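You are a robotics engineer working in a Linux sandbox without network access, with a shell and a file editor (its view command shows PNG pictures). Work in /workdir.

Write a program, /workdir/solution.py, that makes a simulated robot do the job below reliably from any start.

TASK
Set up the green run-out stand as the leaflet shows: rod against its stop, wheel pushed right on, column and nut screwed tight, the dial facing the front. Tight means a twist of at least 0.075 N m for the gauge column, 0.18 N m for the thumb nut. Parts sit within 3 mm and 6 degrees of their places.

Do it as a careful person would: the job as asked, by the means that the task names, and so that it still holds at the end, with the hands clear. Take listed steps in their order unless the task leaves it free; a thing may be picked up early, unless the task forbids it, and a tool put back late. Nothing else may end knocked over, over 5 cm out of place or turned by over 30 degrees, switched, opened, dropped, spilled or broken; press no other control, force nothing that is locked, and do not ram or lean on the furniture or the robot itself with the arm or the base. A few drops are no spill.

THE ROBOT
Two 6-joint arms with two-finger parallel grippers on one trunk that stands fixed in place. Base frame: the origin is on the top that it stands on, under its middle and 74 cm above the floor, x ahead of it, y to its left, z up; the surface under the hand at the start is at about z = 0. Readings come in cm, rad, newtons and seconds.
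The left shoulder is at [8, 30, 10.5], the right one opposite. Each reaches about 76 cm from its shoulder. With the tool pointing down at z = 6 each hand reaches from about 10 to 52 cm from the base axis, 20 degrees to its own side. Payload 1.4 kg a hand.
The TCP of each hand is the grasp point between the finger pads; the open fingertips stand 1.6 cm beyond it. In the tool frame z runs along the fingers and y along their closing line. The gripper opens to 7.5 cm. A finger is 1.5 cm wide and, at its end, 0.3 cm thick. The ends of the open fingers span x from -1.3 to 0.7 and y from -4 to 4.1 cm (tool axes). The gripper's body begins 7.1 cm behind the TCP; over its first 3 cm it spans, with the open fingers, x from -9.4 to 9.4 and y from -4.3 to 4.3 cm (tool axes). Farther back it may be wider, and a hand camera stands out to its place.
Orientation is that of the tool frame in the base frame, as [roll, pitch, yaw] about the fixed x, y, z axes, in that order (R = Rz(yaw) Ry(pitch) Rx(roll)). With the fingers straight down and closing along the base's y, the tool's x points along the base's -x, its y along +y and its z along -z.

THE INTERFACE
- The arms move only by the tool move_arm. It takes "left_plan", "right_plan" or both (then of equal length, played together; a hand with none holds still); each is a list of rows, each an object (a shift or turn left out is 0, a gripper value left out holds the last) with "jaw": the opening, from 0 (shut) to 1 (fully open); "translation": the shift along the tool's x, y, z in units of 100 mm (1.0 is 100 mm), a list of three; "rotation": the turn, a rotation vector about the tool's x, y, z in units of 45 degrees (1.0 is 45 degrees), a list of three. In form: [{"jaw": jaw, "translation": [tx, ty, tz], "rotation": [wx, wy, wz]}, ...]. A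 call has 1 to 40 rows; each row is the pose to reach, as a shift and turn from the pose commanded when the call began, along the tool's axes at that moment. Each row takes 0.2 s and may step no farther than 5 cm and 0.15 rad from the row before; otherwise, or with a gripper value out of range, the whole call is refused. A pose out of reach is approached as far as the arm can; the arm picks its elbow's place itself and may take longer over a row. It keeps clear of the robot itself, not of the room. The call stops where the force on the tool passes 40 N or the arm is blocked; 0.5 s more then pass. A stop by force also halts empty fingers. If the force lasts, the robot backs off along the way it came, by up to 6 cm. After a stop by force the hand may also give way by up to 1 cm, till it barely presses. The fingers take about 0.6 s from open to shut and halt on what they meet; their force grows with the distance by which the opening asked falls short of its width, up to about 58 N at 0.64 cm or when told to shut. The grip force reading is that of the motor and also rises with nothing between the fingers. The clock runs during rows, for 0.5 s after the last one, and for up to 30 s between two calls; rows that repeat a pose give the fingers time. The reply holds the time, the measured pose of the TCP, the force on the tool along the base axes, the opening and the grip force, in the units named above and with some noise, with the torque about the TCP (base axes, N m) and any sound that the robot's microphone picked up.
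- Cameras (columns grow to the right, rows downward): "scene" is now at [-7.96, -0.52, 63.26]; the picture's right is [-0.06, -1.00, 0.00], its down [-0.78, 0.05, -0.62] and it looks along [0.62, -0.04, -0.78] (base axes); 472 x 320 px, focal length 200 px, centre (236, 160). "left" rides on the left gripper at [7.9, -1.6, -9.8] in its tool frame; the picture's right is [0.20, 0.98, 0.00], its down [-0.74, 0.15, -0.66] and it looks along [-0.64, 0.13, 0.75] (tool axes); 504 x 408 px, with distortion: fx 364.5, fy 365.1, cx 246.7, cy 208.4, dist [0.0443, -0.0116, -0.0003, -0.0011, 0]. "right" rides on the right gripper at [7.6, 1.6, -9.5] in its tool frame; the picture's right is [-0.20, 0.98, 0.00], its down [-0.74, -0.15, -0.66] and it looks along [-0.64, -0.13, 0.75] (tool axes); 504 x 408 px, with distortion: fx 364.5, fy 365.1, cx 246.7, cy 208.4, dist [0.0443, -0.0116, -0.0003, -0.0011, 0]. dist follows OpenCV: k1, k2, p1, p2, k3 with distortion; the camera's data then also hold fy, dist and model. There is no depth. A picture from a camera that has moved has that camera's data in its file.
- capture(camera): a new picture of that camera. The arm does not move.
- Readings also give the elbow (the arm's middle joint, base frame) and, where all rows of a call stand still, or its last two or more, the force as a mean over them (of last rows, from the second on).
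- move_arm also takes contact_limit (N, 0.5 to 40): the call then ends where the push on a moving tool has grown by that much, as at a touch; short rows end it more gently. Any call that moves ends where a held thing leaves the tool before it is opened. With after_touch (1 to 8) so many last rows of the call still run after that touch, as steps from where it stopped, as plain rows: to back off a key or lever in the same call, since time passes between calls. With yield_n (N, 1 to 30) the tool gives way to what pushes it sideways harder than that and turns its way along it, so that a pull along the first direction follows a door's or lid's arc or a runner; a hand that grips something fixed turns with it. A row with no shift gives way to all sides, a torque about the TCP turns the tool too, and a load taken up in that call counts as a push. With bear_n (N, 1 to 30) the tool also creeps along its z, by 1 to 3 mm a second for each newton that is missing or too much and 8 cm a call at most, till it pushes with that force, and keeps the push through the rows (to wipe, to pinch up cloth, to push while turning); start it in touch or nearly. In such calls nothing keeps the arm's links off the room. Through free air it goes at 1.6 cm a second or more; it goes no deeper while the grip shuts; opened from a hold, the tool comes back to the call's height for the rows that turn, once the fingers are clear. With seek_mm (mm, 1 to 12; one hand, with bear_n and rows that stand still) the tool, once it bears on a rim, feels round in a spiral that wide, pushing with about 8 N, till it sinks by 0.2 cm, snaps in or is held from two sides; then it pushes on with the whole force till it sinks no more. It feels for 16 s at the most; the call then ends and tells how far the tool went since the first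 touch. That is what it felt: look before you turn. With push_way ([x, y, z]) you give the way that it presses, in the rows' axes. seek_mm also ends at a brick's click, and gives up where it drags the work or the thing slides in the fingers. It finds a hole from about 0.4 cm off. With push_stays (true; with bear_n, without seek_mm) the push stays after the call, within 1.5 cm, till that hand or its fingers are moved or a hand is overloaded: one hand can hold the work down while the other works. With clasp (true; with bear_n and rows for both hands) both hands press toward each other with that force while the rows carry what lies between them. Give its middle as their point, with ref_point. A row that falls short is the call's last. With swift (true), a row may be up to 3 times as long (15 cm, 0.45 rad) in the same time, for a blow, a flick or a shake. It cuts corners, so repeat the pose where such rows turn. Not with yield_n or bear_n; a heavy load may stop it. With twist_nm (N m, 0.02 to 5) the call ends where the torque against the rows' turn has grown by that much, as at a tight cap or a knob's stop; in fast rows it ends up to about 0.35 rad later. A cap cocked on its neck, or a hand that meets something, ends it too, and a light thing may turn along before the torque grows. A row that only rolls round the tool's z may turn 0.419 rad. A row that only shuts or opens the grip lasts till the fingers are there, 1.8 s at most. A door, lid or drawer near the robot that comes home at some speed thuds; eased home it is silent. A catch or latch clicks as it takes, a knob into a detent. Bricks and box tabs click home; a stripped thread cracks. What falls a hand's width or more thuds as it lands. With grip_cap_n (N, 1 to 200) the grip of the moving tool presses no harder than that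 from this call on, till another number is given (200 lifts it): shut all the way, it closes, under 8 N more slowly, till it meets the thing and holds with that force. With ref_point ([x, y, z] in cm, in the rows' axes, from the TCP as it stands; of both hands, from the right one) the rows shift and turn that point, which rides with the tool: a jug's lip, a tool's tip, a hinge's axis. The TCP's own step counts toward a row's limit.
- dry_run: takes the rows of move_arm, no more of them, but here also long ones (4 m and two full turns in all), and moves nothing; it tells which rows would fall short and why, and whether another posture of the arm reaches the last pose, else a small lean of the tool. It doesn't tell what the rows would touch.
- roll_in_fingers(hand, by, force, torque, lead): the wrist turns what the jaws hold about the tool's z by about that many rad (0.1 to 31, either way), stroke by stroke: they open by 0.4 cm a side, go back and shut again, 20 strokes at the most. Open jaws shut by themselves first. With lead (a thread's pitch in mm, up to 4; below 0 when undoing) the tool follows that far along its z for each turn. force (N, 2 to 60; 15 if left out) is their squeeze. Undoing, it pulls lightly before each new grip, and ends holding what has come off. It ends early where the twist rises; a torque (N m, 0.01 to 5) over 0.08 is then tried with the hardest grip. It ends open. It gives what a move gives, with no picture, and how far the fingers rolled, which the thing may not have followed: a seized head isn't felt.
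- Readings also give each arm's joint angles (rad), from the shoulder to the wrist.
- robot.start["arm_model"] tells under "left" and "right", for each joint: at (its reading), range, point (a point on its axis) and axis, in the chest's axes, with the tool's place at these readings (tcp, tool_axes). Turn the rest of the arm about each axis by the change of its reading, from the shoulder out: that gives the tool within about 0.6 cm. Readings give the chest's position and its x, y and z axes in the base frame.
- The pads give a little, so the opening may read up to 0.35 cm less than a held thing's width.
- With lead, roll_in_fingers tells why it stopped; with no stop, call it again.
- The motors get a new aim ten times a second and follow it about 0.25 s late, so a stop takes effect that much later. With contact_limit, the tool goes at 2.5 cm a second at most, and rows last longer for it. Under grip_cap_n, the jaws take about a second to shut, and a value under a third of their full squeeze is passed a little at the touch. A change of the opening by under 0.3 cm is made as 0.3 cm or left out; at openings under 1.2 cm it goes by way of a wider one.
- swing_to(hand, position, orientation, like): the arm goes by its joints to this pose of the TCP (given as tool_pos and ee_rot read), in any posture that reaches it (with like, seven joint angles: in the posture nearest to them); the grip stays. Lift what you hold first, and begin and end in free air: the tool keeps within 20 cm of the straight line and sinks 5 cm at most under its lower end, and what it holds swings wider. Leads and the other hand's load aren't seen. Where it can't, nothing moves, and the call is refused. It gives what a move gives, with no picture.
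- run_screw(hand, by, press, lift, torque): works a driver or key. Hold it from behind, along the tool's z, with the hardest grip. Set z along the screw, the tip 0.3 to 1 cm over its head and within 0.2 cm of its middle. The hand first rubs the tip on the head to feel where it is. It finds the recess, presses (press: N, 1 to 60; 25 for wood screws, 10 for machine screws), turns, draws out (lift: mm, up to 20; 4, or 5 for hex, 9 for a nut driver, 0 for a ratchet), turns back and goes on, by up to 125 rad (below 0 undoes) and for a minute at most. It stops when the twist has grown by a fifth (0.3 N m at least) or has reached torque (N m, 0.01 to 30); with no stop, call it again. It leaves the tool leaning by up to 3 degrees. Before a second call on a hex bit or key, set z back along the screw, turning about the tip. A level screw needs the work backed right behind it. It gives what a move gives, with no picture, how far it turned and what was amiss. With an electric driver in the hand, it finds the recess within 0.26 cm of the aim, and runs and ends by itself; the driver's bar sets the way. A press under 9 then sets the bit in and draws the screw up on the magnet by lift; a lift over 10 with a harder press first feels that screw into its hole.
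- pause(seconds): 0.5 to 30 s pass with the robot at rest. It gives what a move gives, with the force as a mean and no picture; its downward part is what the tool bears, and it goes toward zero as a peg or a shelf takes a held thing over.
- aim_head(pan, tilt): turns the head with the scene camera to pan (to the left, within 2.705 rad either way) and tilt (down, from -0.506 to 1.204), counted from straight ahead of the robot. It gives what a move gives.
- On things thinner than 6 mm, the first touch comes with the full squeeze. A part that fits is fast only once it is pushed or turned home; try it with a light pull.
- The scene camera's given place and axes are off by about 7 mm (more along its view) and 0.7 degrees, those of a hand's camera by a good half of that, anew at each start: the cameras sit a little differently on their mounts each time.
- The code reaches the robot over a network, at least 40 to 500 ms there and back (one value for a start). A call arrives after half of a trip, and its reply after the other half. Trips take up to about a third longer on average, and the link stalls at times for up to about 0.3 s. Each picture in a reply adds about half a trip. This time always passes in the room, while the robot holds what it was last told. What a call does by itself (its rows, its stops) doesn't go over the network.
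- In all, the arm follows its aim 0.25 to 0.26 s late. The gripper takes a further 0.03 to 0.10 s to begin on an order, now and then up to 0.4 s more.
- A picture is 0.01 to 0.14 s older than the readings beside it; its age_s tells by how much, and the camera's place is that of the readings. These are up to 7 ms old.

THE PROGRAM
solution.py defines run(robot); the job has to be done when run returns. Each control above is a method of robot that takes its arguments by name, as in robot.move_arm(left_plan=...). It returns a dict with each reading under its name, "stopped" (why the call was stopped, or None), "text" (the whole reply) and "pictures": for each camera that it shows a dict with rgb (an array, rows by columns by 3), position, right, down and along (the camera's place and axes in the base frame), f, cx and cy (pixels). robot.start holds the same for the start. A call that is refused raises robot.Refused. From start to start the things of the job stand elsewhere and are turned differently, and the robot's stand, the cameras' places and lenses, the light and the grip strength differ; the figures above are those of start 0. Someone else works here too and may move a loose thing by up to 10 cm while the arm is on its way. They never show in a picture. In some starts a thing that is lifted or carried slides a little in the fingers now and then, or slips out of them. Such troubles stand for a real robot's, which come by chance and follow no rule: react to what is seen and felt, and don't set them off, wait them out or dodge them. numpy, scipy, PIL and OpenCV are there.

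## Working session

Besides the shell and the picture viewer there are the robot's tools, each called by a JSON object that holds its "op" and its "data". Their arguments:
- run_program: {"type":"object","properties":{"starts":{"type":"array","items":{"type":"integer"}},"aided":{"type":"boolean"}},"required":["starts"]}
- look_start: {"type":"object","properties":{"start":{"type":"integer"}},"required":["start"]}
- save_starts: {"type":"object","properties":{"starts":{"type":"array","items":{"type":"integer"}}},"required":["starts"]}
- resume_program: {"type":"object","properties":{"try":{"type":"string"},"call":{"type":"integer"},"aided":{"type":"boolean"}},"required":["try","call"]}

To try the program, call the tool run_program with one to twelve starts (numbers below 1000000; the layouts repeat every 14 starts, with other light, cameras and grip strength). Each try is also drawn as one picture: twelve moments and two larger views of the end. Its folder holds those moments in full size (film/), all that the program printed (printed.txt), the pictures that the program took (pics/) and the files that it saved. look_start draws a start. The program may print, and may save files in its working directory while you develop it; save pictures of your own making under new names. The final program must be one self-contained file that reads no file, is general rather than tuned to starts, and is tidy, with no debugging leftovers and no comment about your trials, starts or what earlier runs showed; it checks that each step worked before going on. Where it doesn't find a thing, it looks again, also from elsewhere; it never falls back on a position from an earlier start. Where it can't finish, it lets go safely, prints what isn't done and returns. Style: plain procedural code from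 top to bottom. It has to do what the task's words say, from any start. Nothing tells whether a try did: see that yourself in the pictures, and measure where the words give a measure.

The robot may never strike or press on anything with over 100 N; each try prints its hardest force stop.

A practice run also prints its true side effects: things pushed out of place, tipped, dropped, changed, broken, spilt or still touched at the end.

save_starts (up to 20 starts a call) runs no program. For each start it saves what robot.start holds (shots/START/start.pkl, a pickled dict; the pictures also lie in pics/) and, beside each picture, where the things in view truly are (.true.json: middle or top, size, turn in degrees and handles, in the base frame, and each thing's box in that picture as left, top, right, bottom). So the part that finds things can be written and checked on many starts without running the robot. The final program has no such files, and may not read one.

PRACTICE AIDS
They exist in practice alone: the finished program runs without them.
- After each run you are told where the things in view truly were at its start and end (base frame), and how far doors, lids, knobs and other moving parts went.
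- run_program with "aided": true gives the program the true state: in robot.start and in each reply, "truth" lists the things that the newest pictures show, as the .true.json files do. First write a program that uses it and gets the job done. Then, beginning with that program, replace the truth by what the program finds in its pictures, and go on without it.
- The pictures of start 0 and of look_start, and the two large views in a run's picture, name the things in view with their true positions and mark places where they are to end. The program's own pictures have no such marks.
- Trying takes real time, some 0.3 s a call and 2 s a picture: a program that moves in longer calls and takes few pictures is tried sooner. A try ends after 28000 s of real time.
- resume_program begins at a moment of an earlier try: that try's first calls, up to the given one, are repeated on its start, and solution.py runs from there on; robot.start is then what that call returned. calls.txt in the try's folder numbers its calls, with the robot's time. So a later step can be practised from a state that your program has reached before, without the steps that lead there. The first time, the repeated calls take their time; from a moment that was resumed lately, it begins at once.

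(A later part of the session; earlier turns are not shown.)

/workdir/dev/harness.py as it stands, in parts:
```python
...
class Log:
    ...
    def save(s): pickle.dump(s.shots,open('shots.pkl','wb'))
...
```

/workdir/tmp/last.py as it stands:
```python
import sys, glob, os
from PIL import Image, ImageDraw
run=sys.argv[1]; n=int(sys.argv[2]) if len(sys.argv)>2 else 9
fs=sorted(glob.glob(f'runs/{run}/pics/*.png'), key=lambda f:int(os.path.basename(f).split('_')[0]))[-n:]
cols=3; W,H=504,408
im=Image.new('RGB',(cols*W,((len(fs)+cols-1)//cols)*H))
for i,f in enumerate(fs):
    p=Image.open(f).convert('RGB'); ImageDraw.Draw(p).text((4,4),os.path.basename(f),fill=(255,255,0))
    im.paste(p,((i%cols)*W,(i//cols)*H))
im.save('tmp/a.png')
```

View /workdir/tmp/a.png

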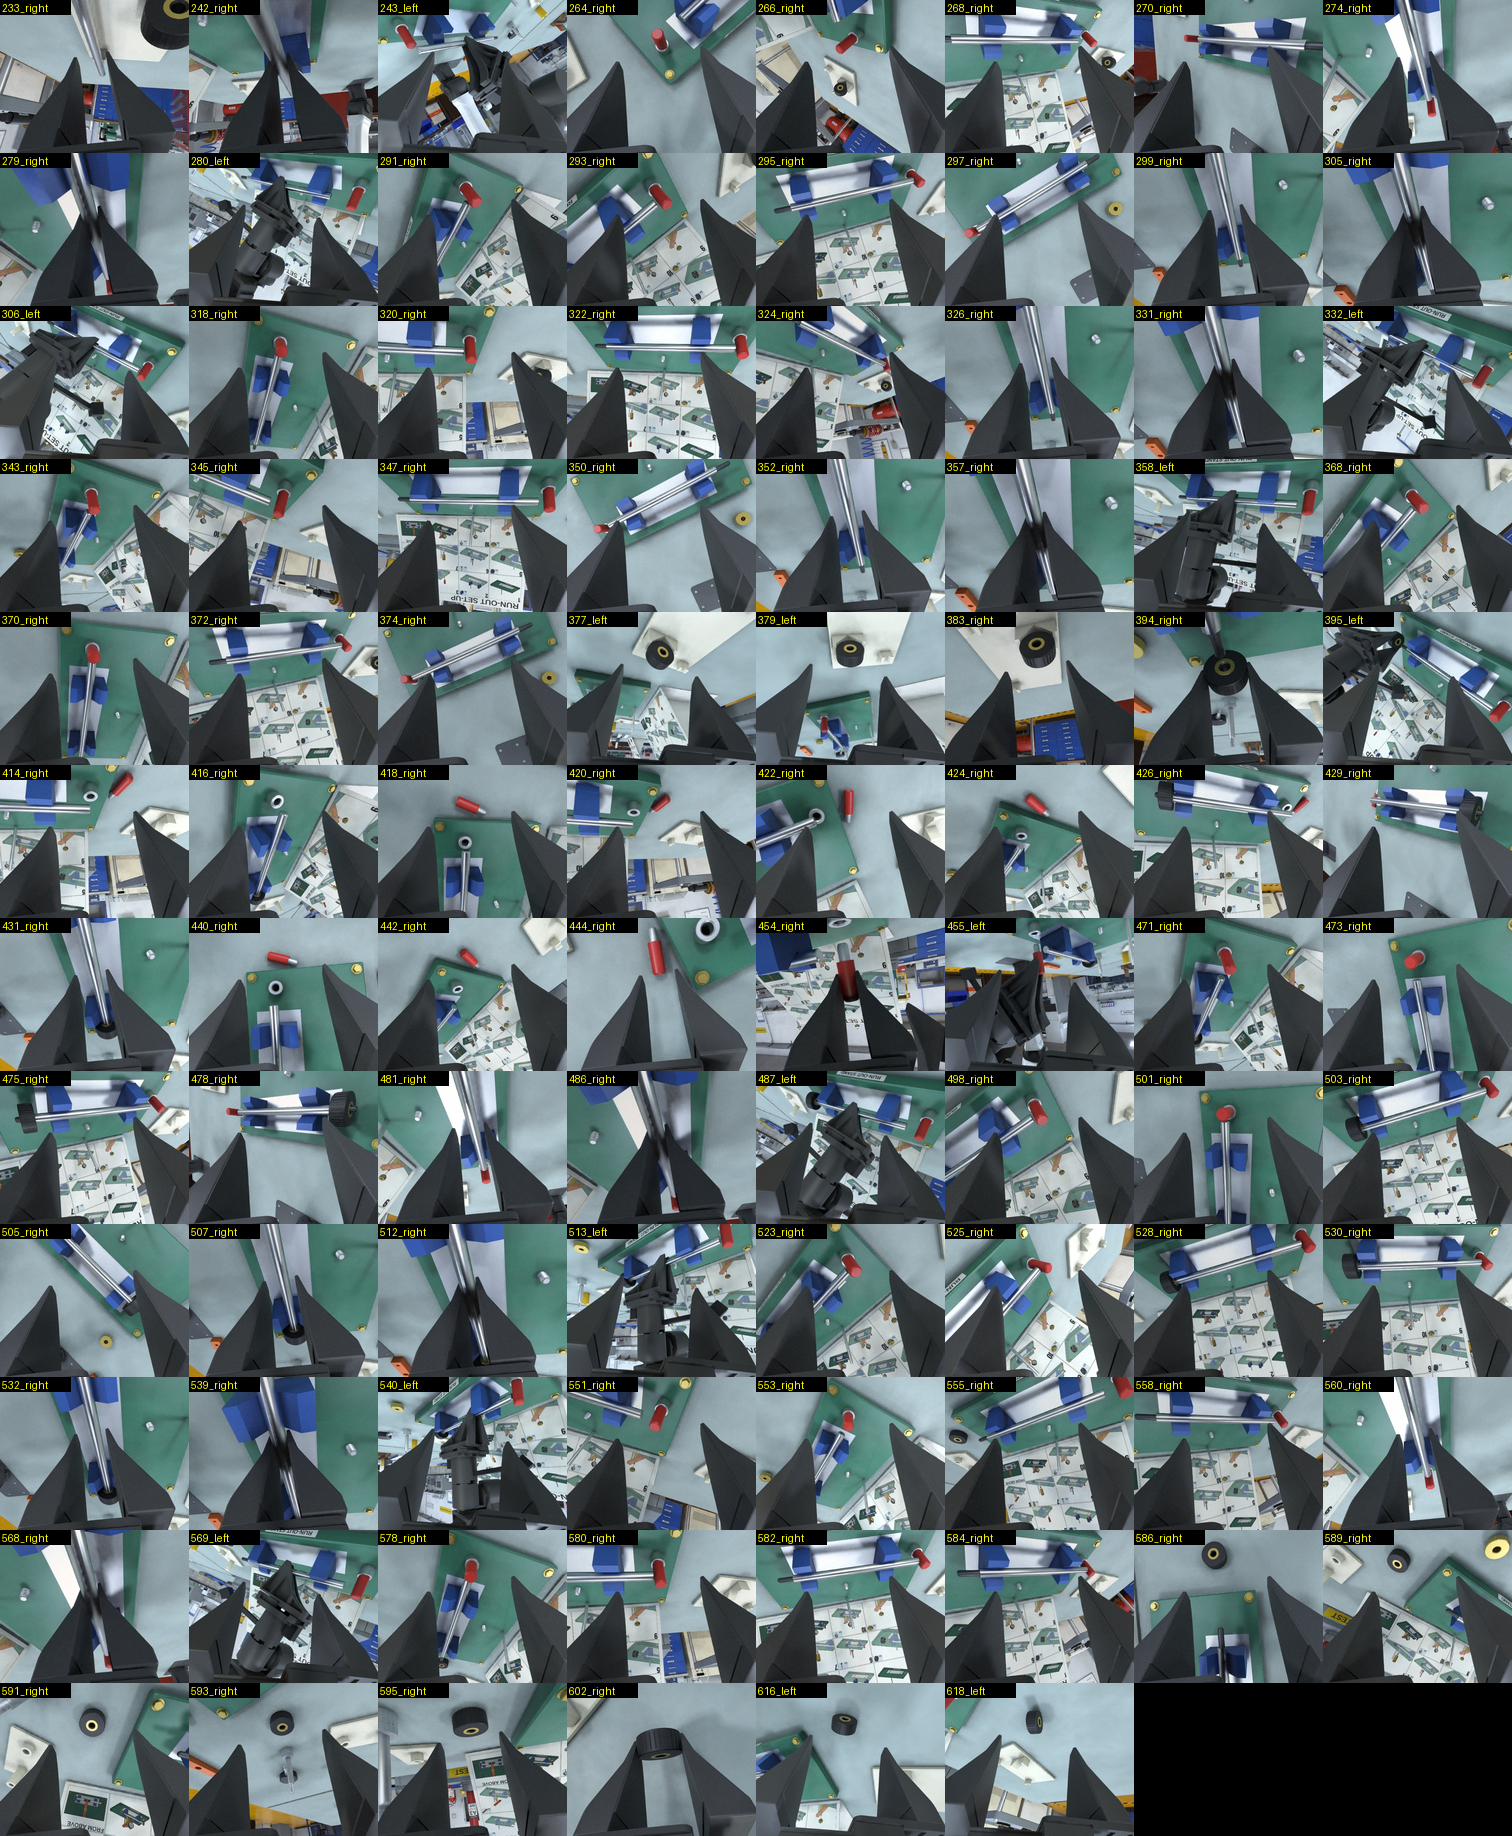

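View /workdir/tmp/b.png

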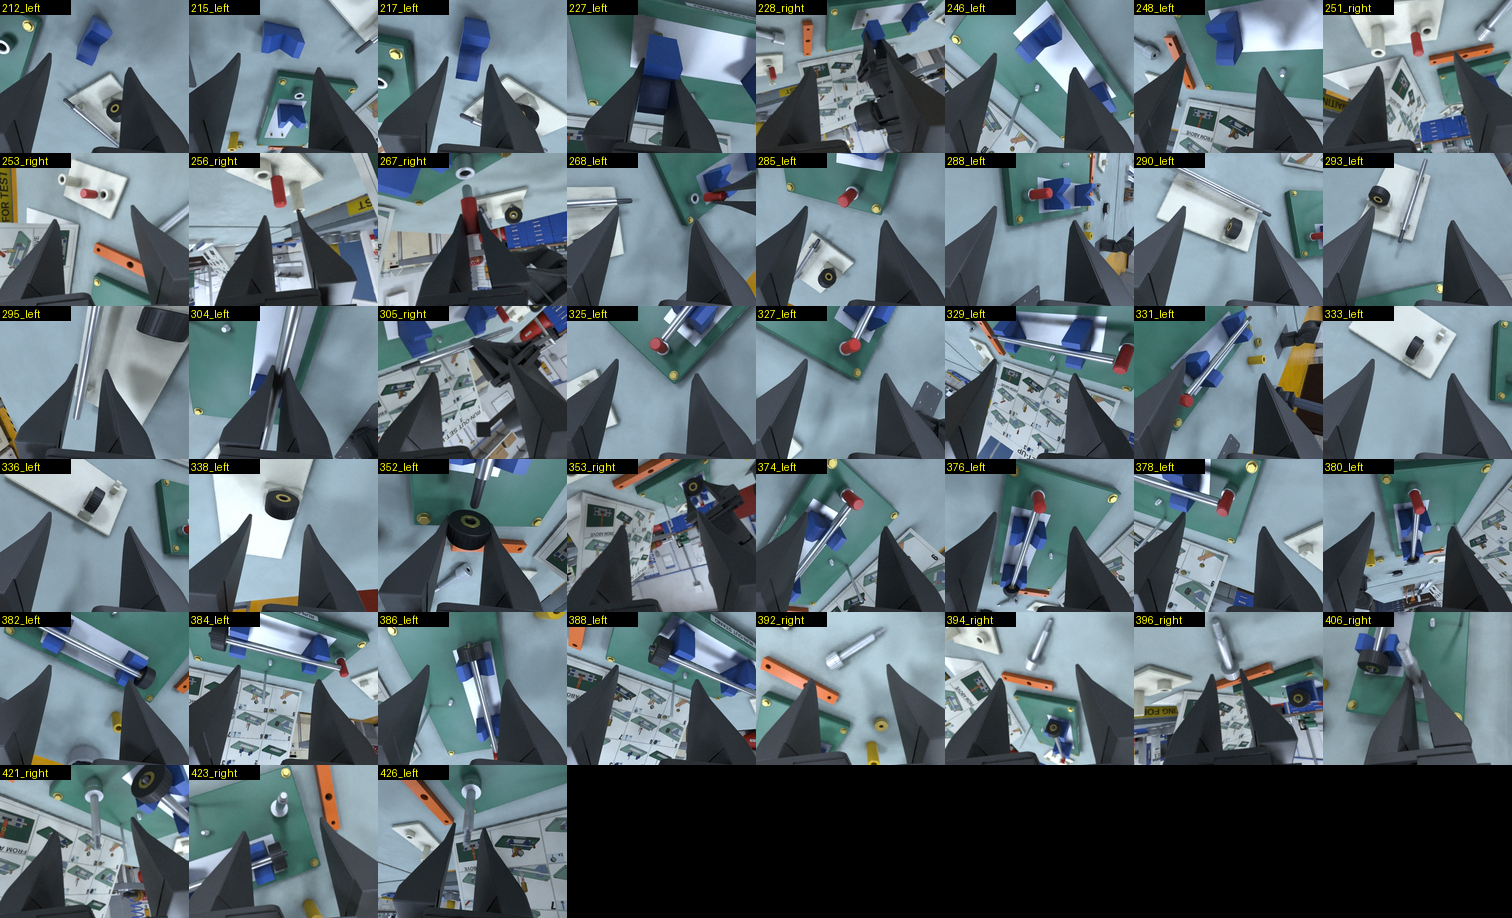

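{"op": "run_program", "data": {"starts": [104,105,106,107,108,109]}}

```text
start 104: the program ran to its end; ended at 1910 s after 938 calls; force stops 0; side effects: none; picture: runs/051_start104/film.png
truly, at the start (base frame, cm): dowelled vee block middle [19.0, 14.9, 2.3], turned 166.0 degrees; dowelled vee block middle [29.3, 41.5, 2.3], turned -22.0 degrees; end stop middle [28.1, -39.1, 3.7], turned -89.0 degrees; test rod middle [41.6, 25.5, 3.2], turned -96.0 degrees; turning wheel middle [34.6, 22.2, 4.2], turned -96.0 degrees; height sleeve middle [38.3, -27.4, 2.5], turned 89.0 degrees; gauge arm middle [48.3, 9.5, 0.7], turned -4.0 degrees; dial gauge middle [46.2, -31.6, 1.0], turned 154.0 degrees; gauge column middle [20.7, -20.0, 5.1], turned -110.0 degrees; thumb nut middle [24.5, -28.8, 0.8], turned -33.0 degrees; cradle board middle [38.2, 25.8, 1.6], turned -96.0 degrees; gauge board middle [32.1, -39.1, 2.8], turned -89.0 degrees; leaflet middle [62.2, -5.6, 13.3], turned -90.0 degrees
truly, at the end (base frame, cm): dowelled vee block middle [30.0, 3.5, 4.5], turned -90.0 degrees; dowelled vee block middle [30.0, -10.5, 4.5], turned -90.0 degrees; end stop middle [30.0, 10.0, 4.9], turned 56.0 degrees; test rod middle [30.0, -2.8, 5.9], turned -90.0 degrees; turning wheel middle [30.0, -13.2, 5.8], turned -90.0 degrees; gauge arm middle [36.0, -3.5, 10.1], turned -89.0 degrees; dial gauge middle [30.0, -3.6, 12.0], turned -90.0 degrees; thumb nut middle [37.0, -3.5, 11.6], turned 65.0 degrees; cradle board middle [38.2, 25.8, 1.6], turned -96.0 degrees; gauge board middle [32.0, -39.0, 2.8], turned -89.0 degrees
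Trying again: the right arm finds no free way.
The stand is set up.

start 105: the program ran to its end; ended at 2058 s after 782 calls; force stops 15, the hardest at 58 N; side effects: none; picture: runs/051_start105/film.png
truly, at the start (base frame, cm): dowelled vee block middle [47.6, 9.9, 2.3], turned -155.0 degrees; dowelled vee block middle [14.5, 0.5, 2.3], turned 64.0 degrees; end stop middle [36.1, -34.3, 3.7], turned -80.0 degrees; test rod middle [32.2, 32.5, 3.2], turned -78.0 degrees; turning wheel middle [26.5, 27.1, 4.2], turned -78.0 degrees; height sleeve middle [29.5, -31.0, 2.5], turned -172.0 degrees; gauge arm middle [41.1, -20.3, 0.7], turned -81.0 degrees; dial gauge middle [37.3, -19.6, 2.4], turned 58.0 degrees; gauge column middle [14.2, -23.0, 0.9], turned -137.0 degrees; thumb nut middle [19.9, -7.2, 0.8], turned 99.0 degrees; gauge board middle [40.1, -33.7, 2.8], turned -80.0 degrees; cradle board middle [28.8, 31.7, 1.6], turned -78.0 degrees; leaflet middle [62.2, 1.4, 13.3], turned -90.0 degrees
truly, at the end (base frame, cm): dowelled vee block middle [30.0, -5.5, 4.5], turned -90.0 degrees; dowelled vee block middle [30.0, 8.5, 4.5], turned 90.0 degrees; end stop middle [30.0, 15.0, 4.9], turned -67.0 degrees; test rod middle [30.0, 2.2, 5.9], turned -90.0 degrees; turning wheel middle [30.0, -8.2, 5.8], turned -90.0 degrees; height sleeve middle [29.5, -31.0, 2.5], turned -172.0 degrees; gauge arm middle [41.1, -20.3, 0.7], turned -81.0 degrees; dial gauge middle [23.5, -38.3, 1.0], turned 16.0 degrees; gauge column middle [37.0, 1.5, 7.7], turned -147.0 degrees; thumb nut middle [19.9, -7.2, 0.8], turned 99.0 degrees; gauge board middle [40.0, -33.6, 2.8], turned -80.0 degrees; cradle board middle [28.8, 31.7, 1.6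], turned -78.0 degrees
Trying again: the column does not get tight.
Trying again: no hand can get at the column.
Trying again: no hand can get at the column.
Trying again: the column is nowhere to be seen.
Trying again: no hand can get at the column.
Trying again: no hand can get at the column.
Trying again: no hand can get at the column.
Trying again: the fingers did not close on the column.
Trying again: the fingers did not close on the column.
Trying again: the column is not where it was.
Stopped, as the column could not be moved where it should go. Not done: column, sleeve, arm, nut, dial.

start 106: the program ran to its end; ended at 1682 s after 850 calls; force stops 0; side effects: none; picture: runs/051_start106/film.png
truly, at the start (base frame, cm): dowelled vee block middle [6.5, 10.1, 2.3], turned -65.0 degrees; dowelled vee block middle [16.6, 32.5, 2.3], turned 101.0 degrees; end stop middle [28.4, -34.1, 3.7], turned -96.0 degrees; test rod middle [46.9, 38.5, 3.2], turned -74.0 degrees; turning wheel middle [41.6, 32.8, 4.2], turned -74.0 degrees; height sleeve middle [43.8, -29.8, 2.5], turned -85.0 degrees; gauge arm middle [37.4, -18.2, 0.7], turned -88.0 degrees; dial gauge middle [45.7, -18.5, 2.1], turned 142.0 degrees; gauge column middle [27.6, -26.5, 5.1], turned -114.0 degrees; thumb nut middle [15.5, -14.5, 0.8], turned -52.0 degrees; cradle board middle [43.6, 37.5, 1.6], turned -74.0 degrees; gauge board middle [32.4, -34.5, 2.8], turned -96.0 degrees; leaflet middle [60.3, -4.2, 13.3], turned -93.0 degrees
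truly, at the end (base frame, cm): dowelled vee block middle [30.0, 8.5, 4.5], turned 90.0 degrees; dowelled vee block middle [30.0, -5.5, 4.5], turned -90.0 degrees; end stop middle [30.0, 15.0, 4.9], turned -89.0 degrees; test rod middle [30.0, 2.2, 5.9], turned -90.0 degrees; turning wheel middle [30.0, -8.2, 5.8], turned 90.0 degrees; height sleeve middle [37.0, 1.5, 6.9], turned 19.0 degrees; gauge arm middle [36.0, 1.5, 10.1], turned -90.0 degrees; dial gauge middle [30.0, 1.5, 12.0], turned -90.0 degrees; gauge column middle [37.0, 1.5, 7.3], turned -57.0 degrees; thumb nut middle [37.0, 1.5, 11.6], turned -42.0 degrees; gauge board middle [32.3, -34.5, 2.8], turned -96.0 degrees; cradle board middle [43.5, 37.5, 1.6], turned -74.0 degrees; leaflet middle [60.5, -4.1, 13.3], turned -93.0 degrees
Trying again: the second vee has slipped out of the fingers.
The stand is set up.

start 107: the program ran to its end; ended at 1679 s after 782 calls; force stops 0; side effects: none; picture: runs/051_start107/film.png
truly, at the start (base frame, cm): test rod middle [49.6, 31.2, 3.2], turned -98.0 degrees; turning wheel middle [42.4, 28.2, 4.2], turned -98.0 degrees; height sleeve middle [46.7, -35.4, 2.5], turned 180.0 degrees; gauge board middle [36.7, -36.0, 2.8], turned -94.0 degrees; cradle board middle [46.2, 31.7, 1.6], turned -98.0 degrees; leaflet middle [62.7, -4.2, 13.3], turned -90.0 degrees
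truly, at the end (base frame, cm): dowelled vee block middle [30.0, -10.5, 4.5], turned -90.0 degrees; dowelled vee block middle [30.0, 3.5, 4.5], turned 90.0 degrees; end stop middle [30.0, 9.9, 4.9], turned -147.0 degrees; test rod middle [30.0, -2.8, 5.9], turned -90.0 degrees; turning wheel middle [30.0, -13.2, 5.9], turned 90.0 degrees; height sleeve middle [37.0, -3.5, 6.9], turned -103.0 degrees; gauge arm middle [36.0, -3.5, 10.1], turned -90.0 degrees; dial gauge middle [30.0, -3.5, 12.0], turned -90.0 degrees; gauge column middle [37.0, -3.5, 7.3], turned -17.0 degrees; thumb nut middle [37.0, -3.5, 11.6], turned 177.0 degrees; gauge board middle [36.7, -36.0, 2.8], turned -94.0 degrees; cradle board middle [46.1, 31.7, 1.6], turned -98.0 degrees
Trying again: the sleeve is not where it was.
The stand is set up.

start 108: the program ran to its end; ended at 1748 s after 819 calls; force stops 0; side effects: none; picture: runs/051_start108/film.png
truly, at the start (base frame, cm): dowelled vee block middle [25.0, 26.1, 2.3], turned 174.0 degrees; end stop middle [32.8, -33.3, 3.7], turned -75.0 degrees; test rod middle [44.3, 35.5, 3.2], turned -89.0 degrees; turning wheel middle [37.7, 31.3, 4.2], turned -89.0 degrees; gauge arm middle [33.9, -21.0, 0.7], turned -90.0 degrees; gauge board middle [36.7, -32.2, 2.8], turned -75.0 degrees; cradle board middle [40.8, 35.4, 1.6], turned -89.0 degrees; leaflet middle [54.2, -3.8, 13.3], turned -92.0 degrees
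truly, at the end (base frame, cm): dowelled vee block middle [25.0, 8.5, 4.5], turned 90.0 degrees; end stop middle [25.0, 15.0, 4.9], turned 56.0 degrees; test rod middle [25.0, 2.2, 5.9], turned -90.0 degrees; gauge arm middle [30.9, 1.5, 10.1], turned -90.0 degrees; dial gauge middle [25.0, 1.6, 12.0], turned -90.0 degrees; cradle board middle [40.8, 35.4, 1.6], turned -89.0 degrees; leaflet middle [54.2, -3.8, 13.3], turned -92.0 degrees
Trying again: the arm has slipped out of the fingers.
The stand is set up.

start 109: the program ran to its end; ended at 1787 s after 829 calls; force stops 0; side effects: none; picture: runs/051_start109/film.png
truly, at the start (base frame, cm): dowelled vee block middle [25.4, 37.2, 2.3], turned 97.0 degrees; dowelled vee block middle [17.7, 17.6, 2.3], turned 19.0 degrees; end stop middle [35.7, -23.9, 3.6], turned -139.0 degrees; test rod middle [41.5, 41.9, 3.2], turned -93.0 degrees; turning wheel middle [34.7, 38.2, 4.2], turned -93.0 degrees; height sleeve middle [31.1, -37.4, 2.5], turned -121.0 degrees; gauge arm middle [49.0, -28.7, 0.7], turned 3.0 degrees; dial gauge middle [45.0, -22.5, 2.1], turned -90.0 degrees; gauge column middle [17.0, -20.0, 1.0], turned -136.0 degrees; thumb nut middle [18.5, -6.6, 0.8], turned 111.0 degrees; gauge board middle [38.4, -25.5, 2.8], turned -90.0 degrees; cradle board middle [38.0, 42.0, 1.6], turned -93.0 degrees; leaflet middle [62.0, -1.7, 13.3], turned -90.0 degrees
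truly, at the end (base frame, cm): dowelled vee block middle [30.0, -0.5, 4.5], turned 90.0 degrees; dowelled vee block middle [30.0, 13.5, 4.5], turned -90.0 degrees; end stop middle [30.0, 20.0, 4.9], turned -42.0 degrees; test rod middle [30.0, 7.2, 5.9], turned -90.0 degrees; turning wheel middle [30.0, -3.2, 5.8], turned 90.0 degrees; height sleeve middle [37.0, 6.5, 6.9], turned 0.0 degrees; gauge arm middle [36.0, 6.5, 10.1], turned -90.0 degrees; dial gauge middle [30.1, 6.5, 12.0], turned -90.0 degrees; gauge column middle [37.0, 6.5, 7.3], turned -122.0 degrees; thumb nut middle [37.0, 6.5, 11.6], turned 108.0 degrees; cradle board middle [38.0, 42.1, 1.6], turned -93.0 degrees; gauge board middle [38.4, -25.5, 2.8], turned -90.0 degrees
The stop has left its socket.
The stand is set up.
```

```bash
cd /workdir; ls runs/051_start105/pics/*.png | xargs -n1 basename | sort -n | tr '\n' ' ' | cut -c 900-; echo; grep -n -v "move_arm$\|capture$" runs/051_start105/calls.txt | head -40; python tmp/last.py 051_start108 12
```

```text
ng 241_left.png 243_left.png 245_left.png 257_left.png 258_right.png 279_left.png 282_left.png 284_left.png 286_left.png 288_left.png 290_left.png 292_left.png 300_left.png 301_right.png 329_left.png 331_left.png 334_right.png 336_right.png 338_right.png 340_right.png 343_right.png 355_right.png 370_right.png 372_right.png 374_right.png 385_right.png 386_left.png 440_left.png 442_left.png 444_left.png 446_left.png 448_left.png 450_left.png 453_left.png 455_left.png 457_left.png 459_left.png 461_left.png 463_left.png 465_left.png 467_left.png 469_left.png 473_left.png 476_left.png 478_left.png 481_right.png 483_right.png 485_right.png 487_right.png 490_right.png 493_right.png 495_right.png 498_left.png 500_left.png 502_left.png 504_left.png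 506_left.png 508_left.png 511_left.png 514_left.png 516_left.png 518_left.png 520_left.png 522_left.png 525_right.png 527_right.png 529_right.png 531_right.png 533_right.png 536_right.png 540_right.png 543_right.png 546_left.png 548_left.png 551_left.png 553_left.png 555_left.png 557_left.png 559_left.png 561_left.png 563_left.png 565_left.png 567_left.png 569_left.png 571_left.png 573_left.png 575_left.png 579_left.png 581_left.png 583_left.png 585_left.png 587_left.png 589_left.png 592_right.png 594_right.png 596_right.png 598_right.png 600_right.png 604_right.png 606_right.png 609_left.png 611_left.png 613_left.png 615_left.png 617_left.png 619_left.png 621_left.png 623_left.png 625_left.png 627_left.png 629_left.png 633_left.png 636_left.png 638_left.png 640_left.png 643_right.png 645_right.png 647_right.png 649_right.png 651_right.png 653_right.png 656_left.png 658_left.png 661_left.png 663_left.png 665_left.png 667_left.png 669_left.png 671_left.png 673_left.png 675_left.png 677_left.png 679_left.png 681_left.png 683_left.png 685_left.png 687_left.png 690_right.png 692_right.png 695_right.png 697_right.png 699_right.png 701_right.png 703_right.png 705_right.png 707_right.png 709_right.png 711_right.png 713_right.png 715_right.png 728_right.png 741_right.png 743_right.png 745_right.png 747_right.png 749_right.png 751_right.png 753_right.png 755_right.png 757_right.png 759_right.png 763_left.png 765_left.png 767_left.png 769_left.png 771_left.png 773_left.png 775_left.png 777_left.png 779_left.png 781_left.png 784_right.png 786_right.png 788_right.png 790_right.png 792_right.png 795_right.png 797_right.png 799_right.png 801_right.png 803_right.png 805_right.png 807_right.png 819_right.png 821_right.png 824_right.png 836_right.png 838_right.png 842_left.png 
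```

View /workdir/tmp/a.png

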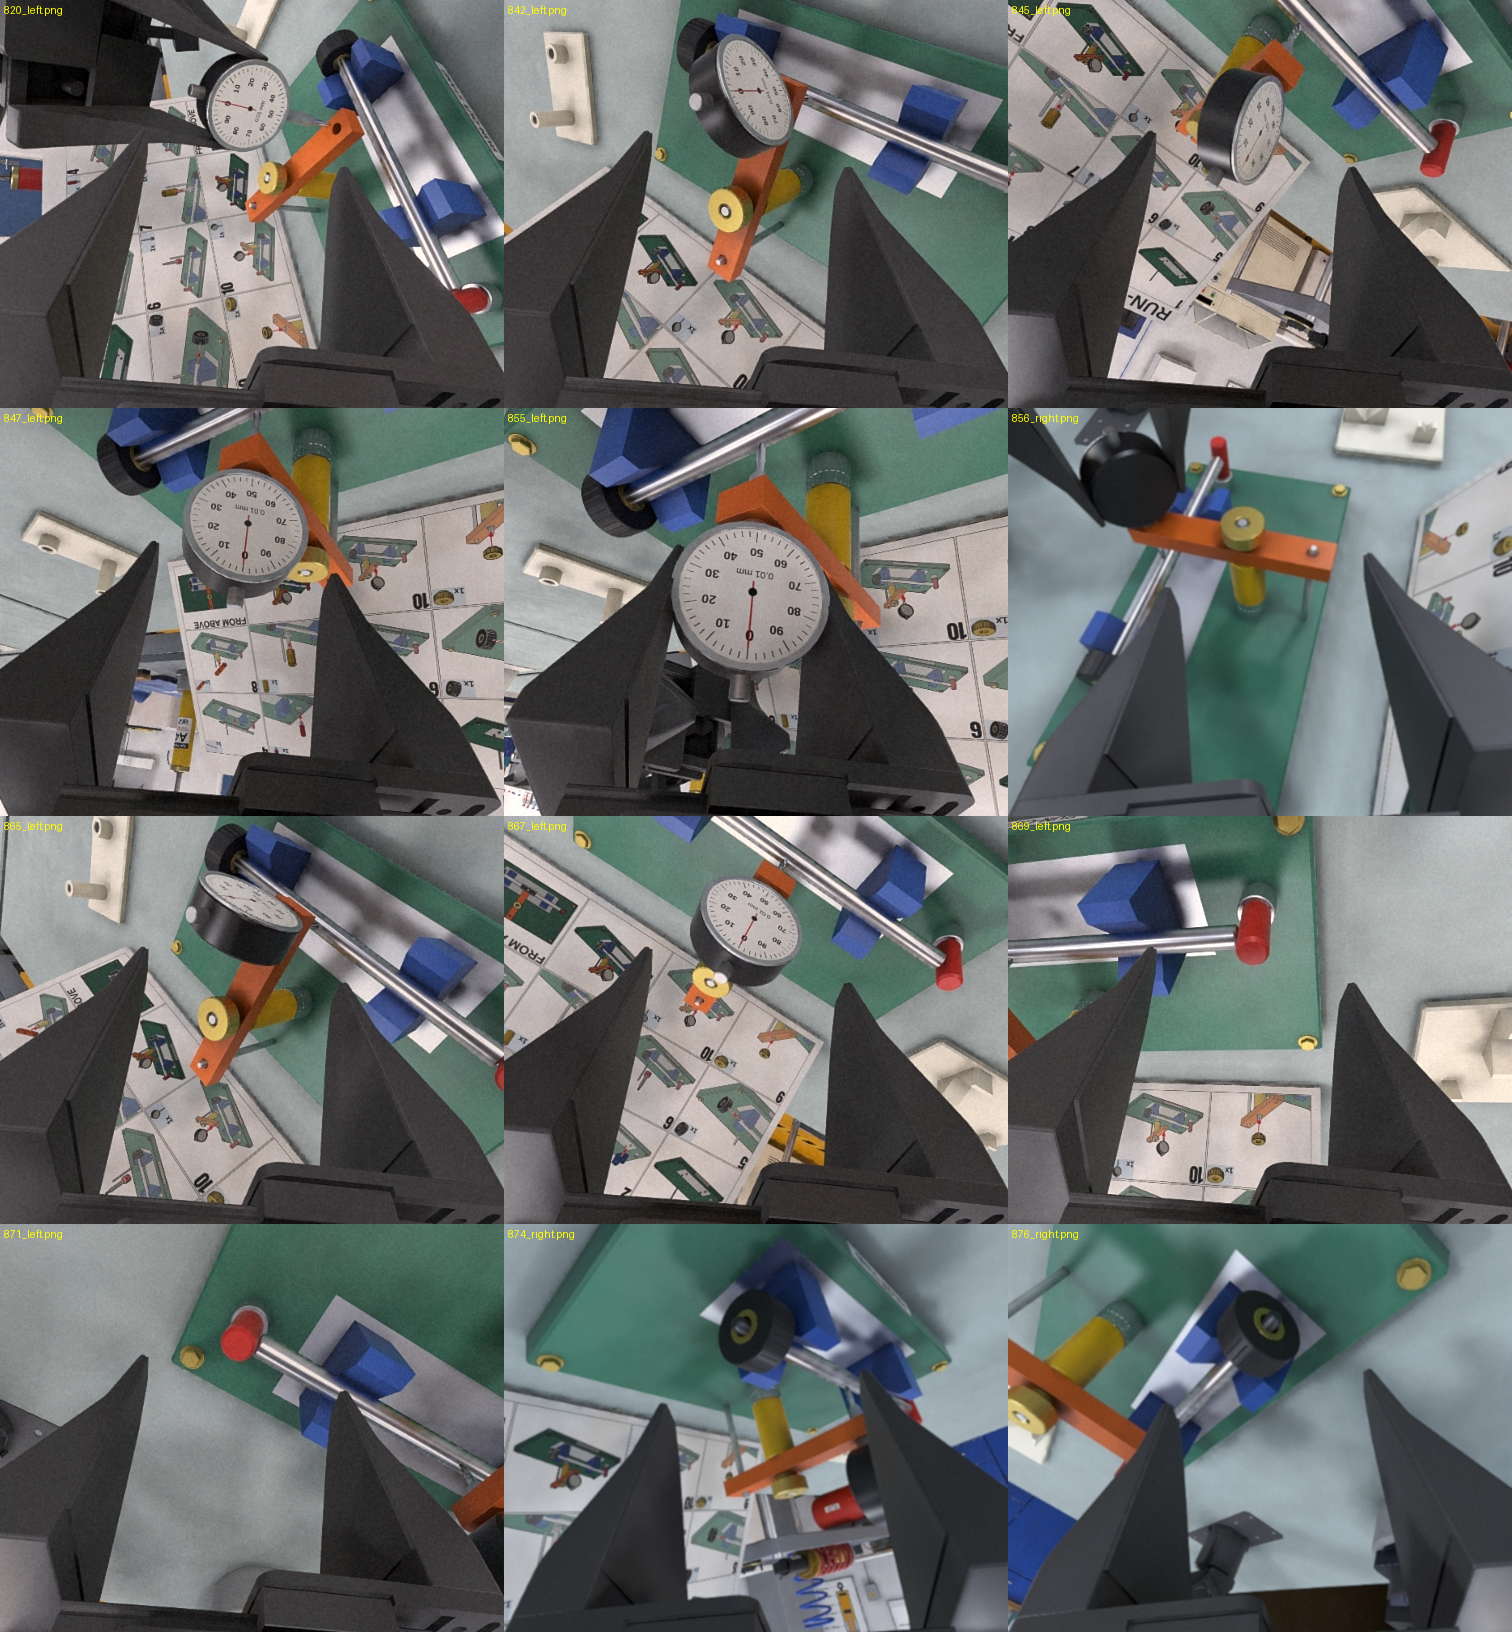

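```bash
cd /workdir && cp solution.py tmp/final_9of10.py; cp -r src tmp/src_051; python - <<'EOF'
from PIL import Image, ImageDraw
fs="338_right 340_right 343_right 355_right 370_right 372_right 374_right 385_right 386_left 440_left 442_left 444_left".split()
im=Image.new('RGB',(3*504,4*408))
for i,f in enumerate(fs):
    p=Image.open(f'runs/051_start105/pics/{f}.png').convert('RGB'); ImageDraw.Draw(p).text((4,4),f,fill=(255,255,0)); im.paste(p,((i%3)*504,(i//3)*408))
im.save('tmp/a.png')
EOF
sed -n 350,425p runs/051_start105/calls.txt | tr '\n' ';' | cut -c1-2500
```

```text
350 807.6 s move_arm;351 808.9 s move_arm;352 812.6 s move_arm;353 814.5 s move_arm;354 815.8 s move_arm;355 816.8 s move_arm;356 818.5 s move_arm;357 825.8 s move_arm;358 826.9 s move_arm;359 828.0 s move_arm;360 829.6 s move_arm;361 831.5 s move_arm;362 833.4 s move_arm;363 835.4 s move_arm;364 837.3 s move_arm;365 839.1 s move_arm;366 841.1 s move_arm;367 843.1 s move_arm;368 844.9 s move_arm;369 847.0 s move_arm;370 848.6 s move_arm;371 850.6 s move_arm;372 852.1 s move_arm;373 853.8 s move_arm;374 855.8 s move_arm;375 858.0 s move_arm;376 860.2 s move_arm;377 861.9 s move_arm;378 863.5 s move_arm;379 865.7 s move_arm;380 867.7 s move_arm;381 869.9 s move_arm;382 871.6 s move_arm;383 873.2 s move_arm;384 875.2 s move_arm;385 877.1 s move_arm;386 878.8 s move_arm;387 880.3 s move_arm;388 882.1 s move_arm;389 883.8 s move_arm;390 886.3 s move_arm;391 889.6 s move_arm;392 894.8 s move_arm;393 895.0 s capture;394 900.7 s move_arm;395 900.9 s capture;396 909.0 s move_arm;397 909.2 s capture;398 912.7 s move_arm;399 912.9 s capture;400 915.9 s move_arm;401 916.1 s capture;402 921.7 s move_arm;403 921.9 s capture;404 928.7 s move_arm;405 928.9 s capture;406 932.5 s move_arm;407 932.7 s capture;408 935.6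 s move_arm;409 935.8 s capture;410 939.5 s move_arm;411 939.7 s capture;412 947.4 s move_arm;413 947.5 s capture;414 951.7 s move_arm;415 951.8 s capture;416 955.7 s move_arm;417 955.9 s capture;418 964.0 s move_arm;419 964.1 s capture;420 970.2 s move_arm;421 970.4 s capture;422 979.4 s move_arm;423 980.3 s move_arm;424 980.5 s capture;425 989.6 s move_arm;
```

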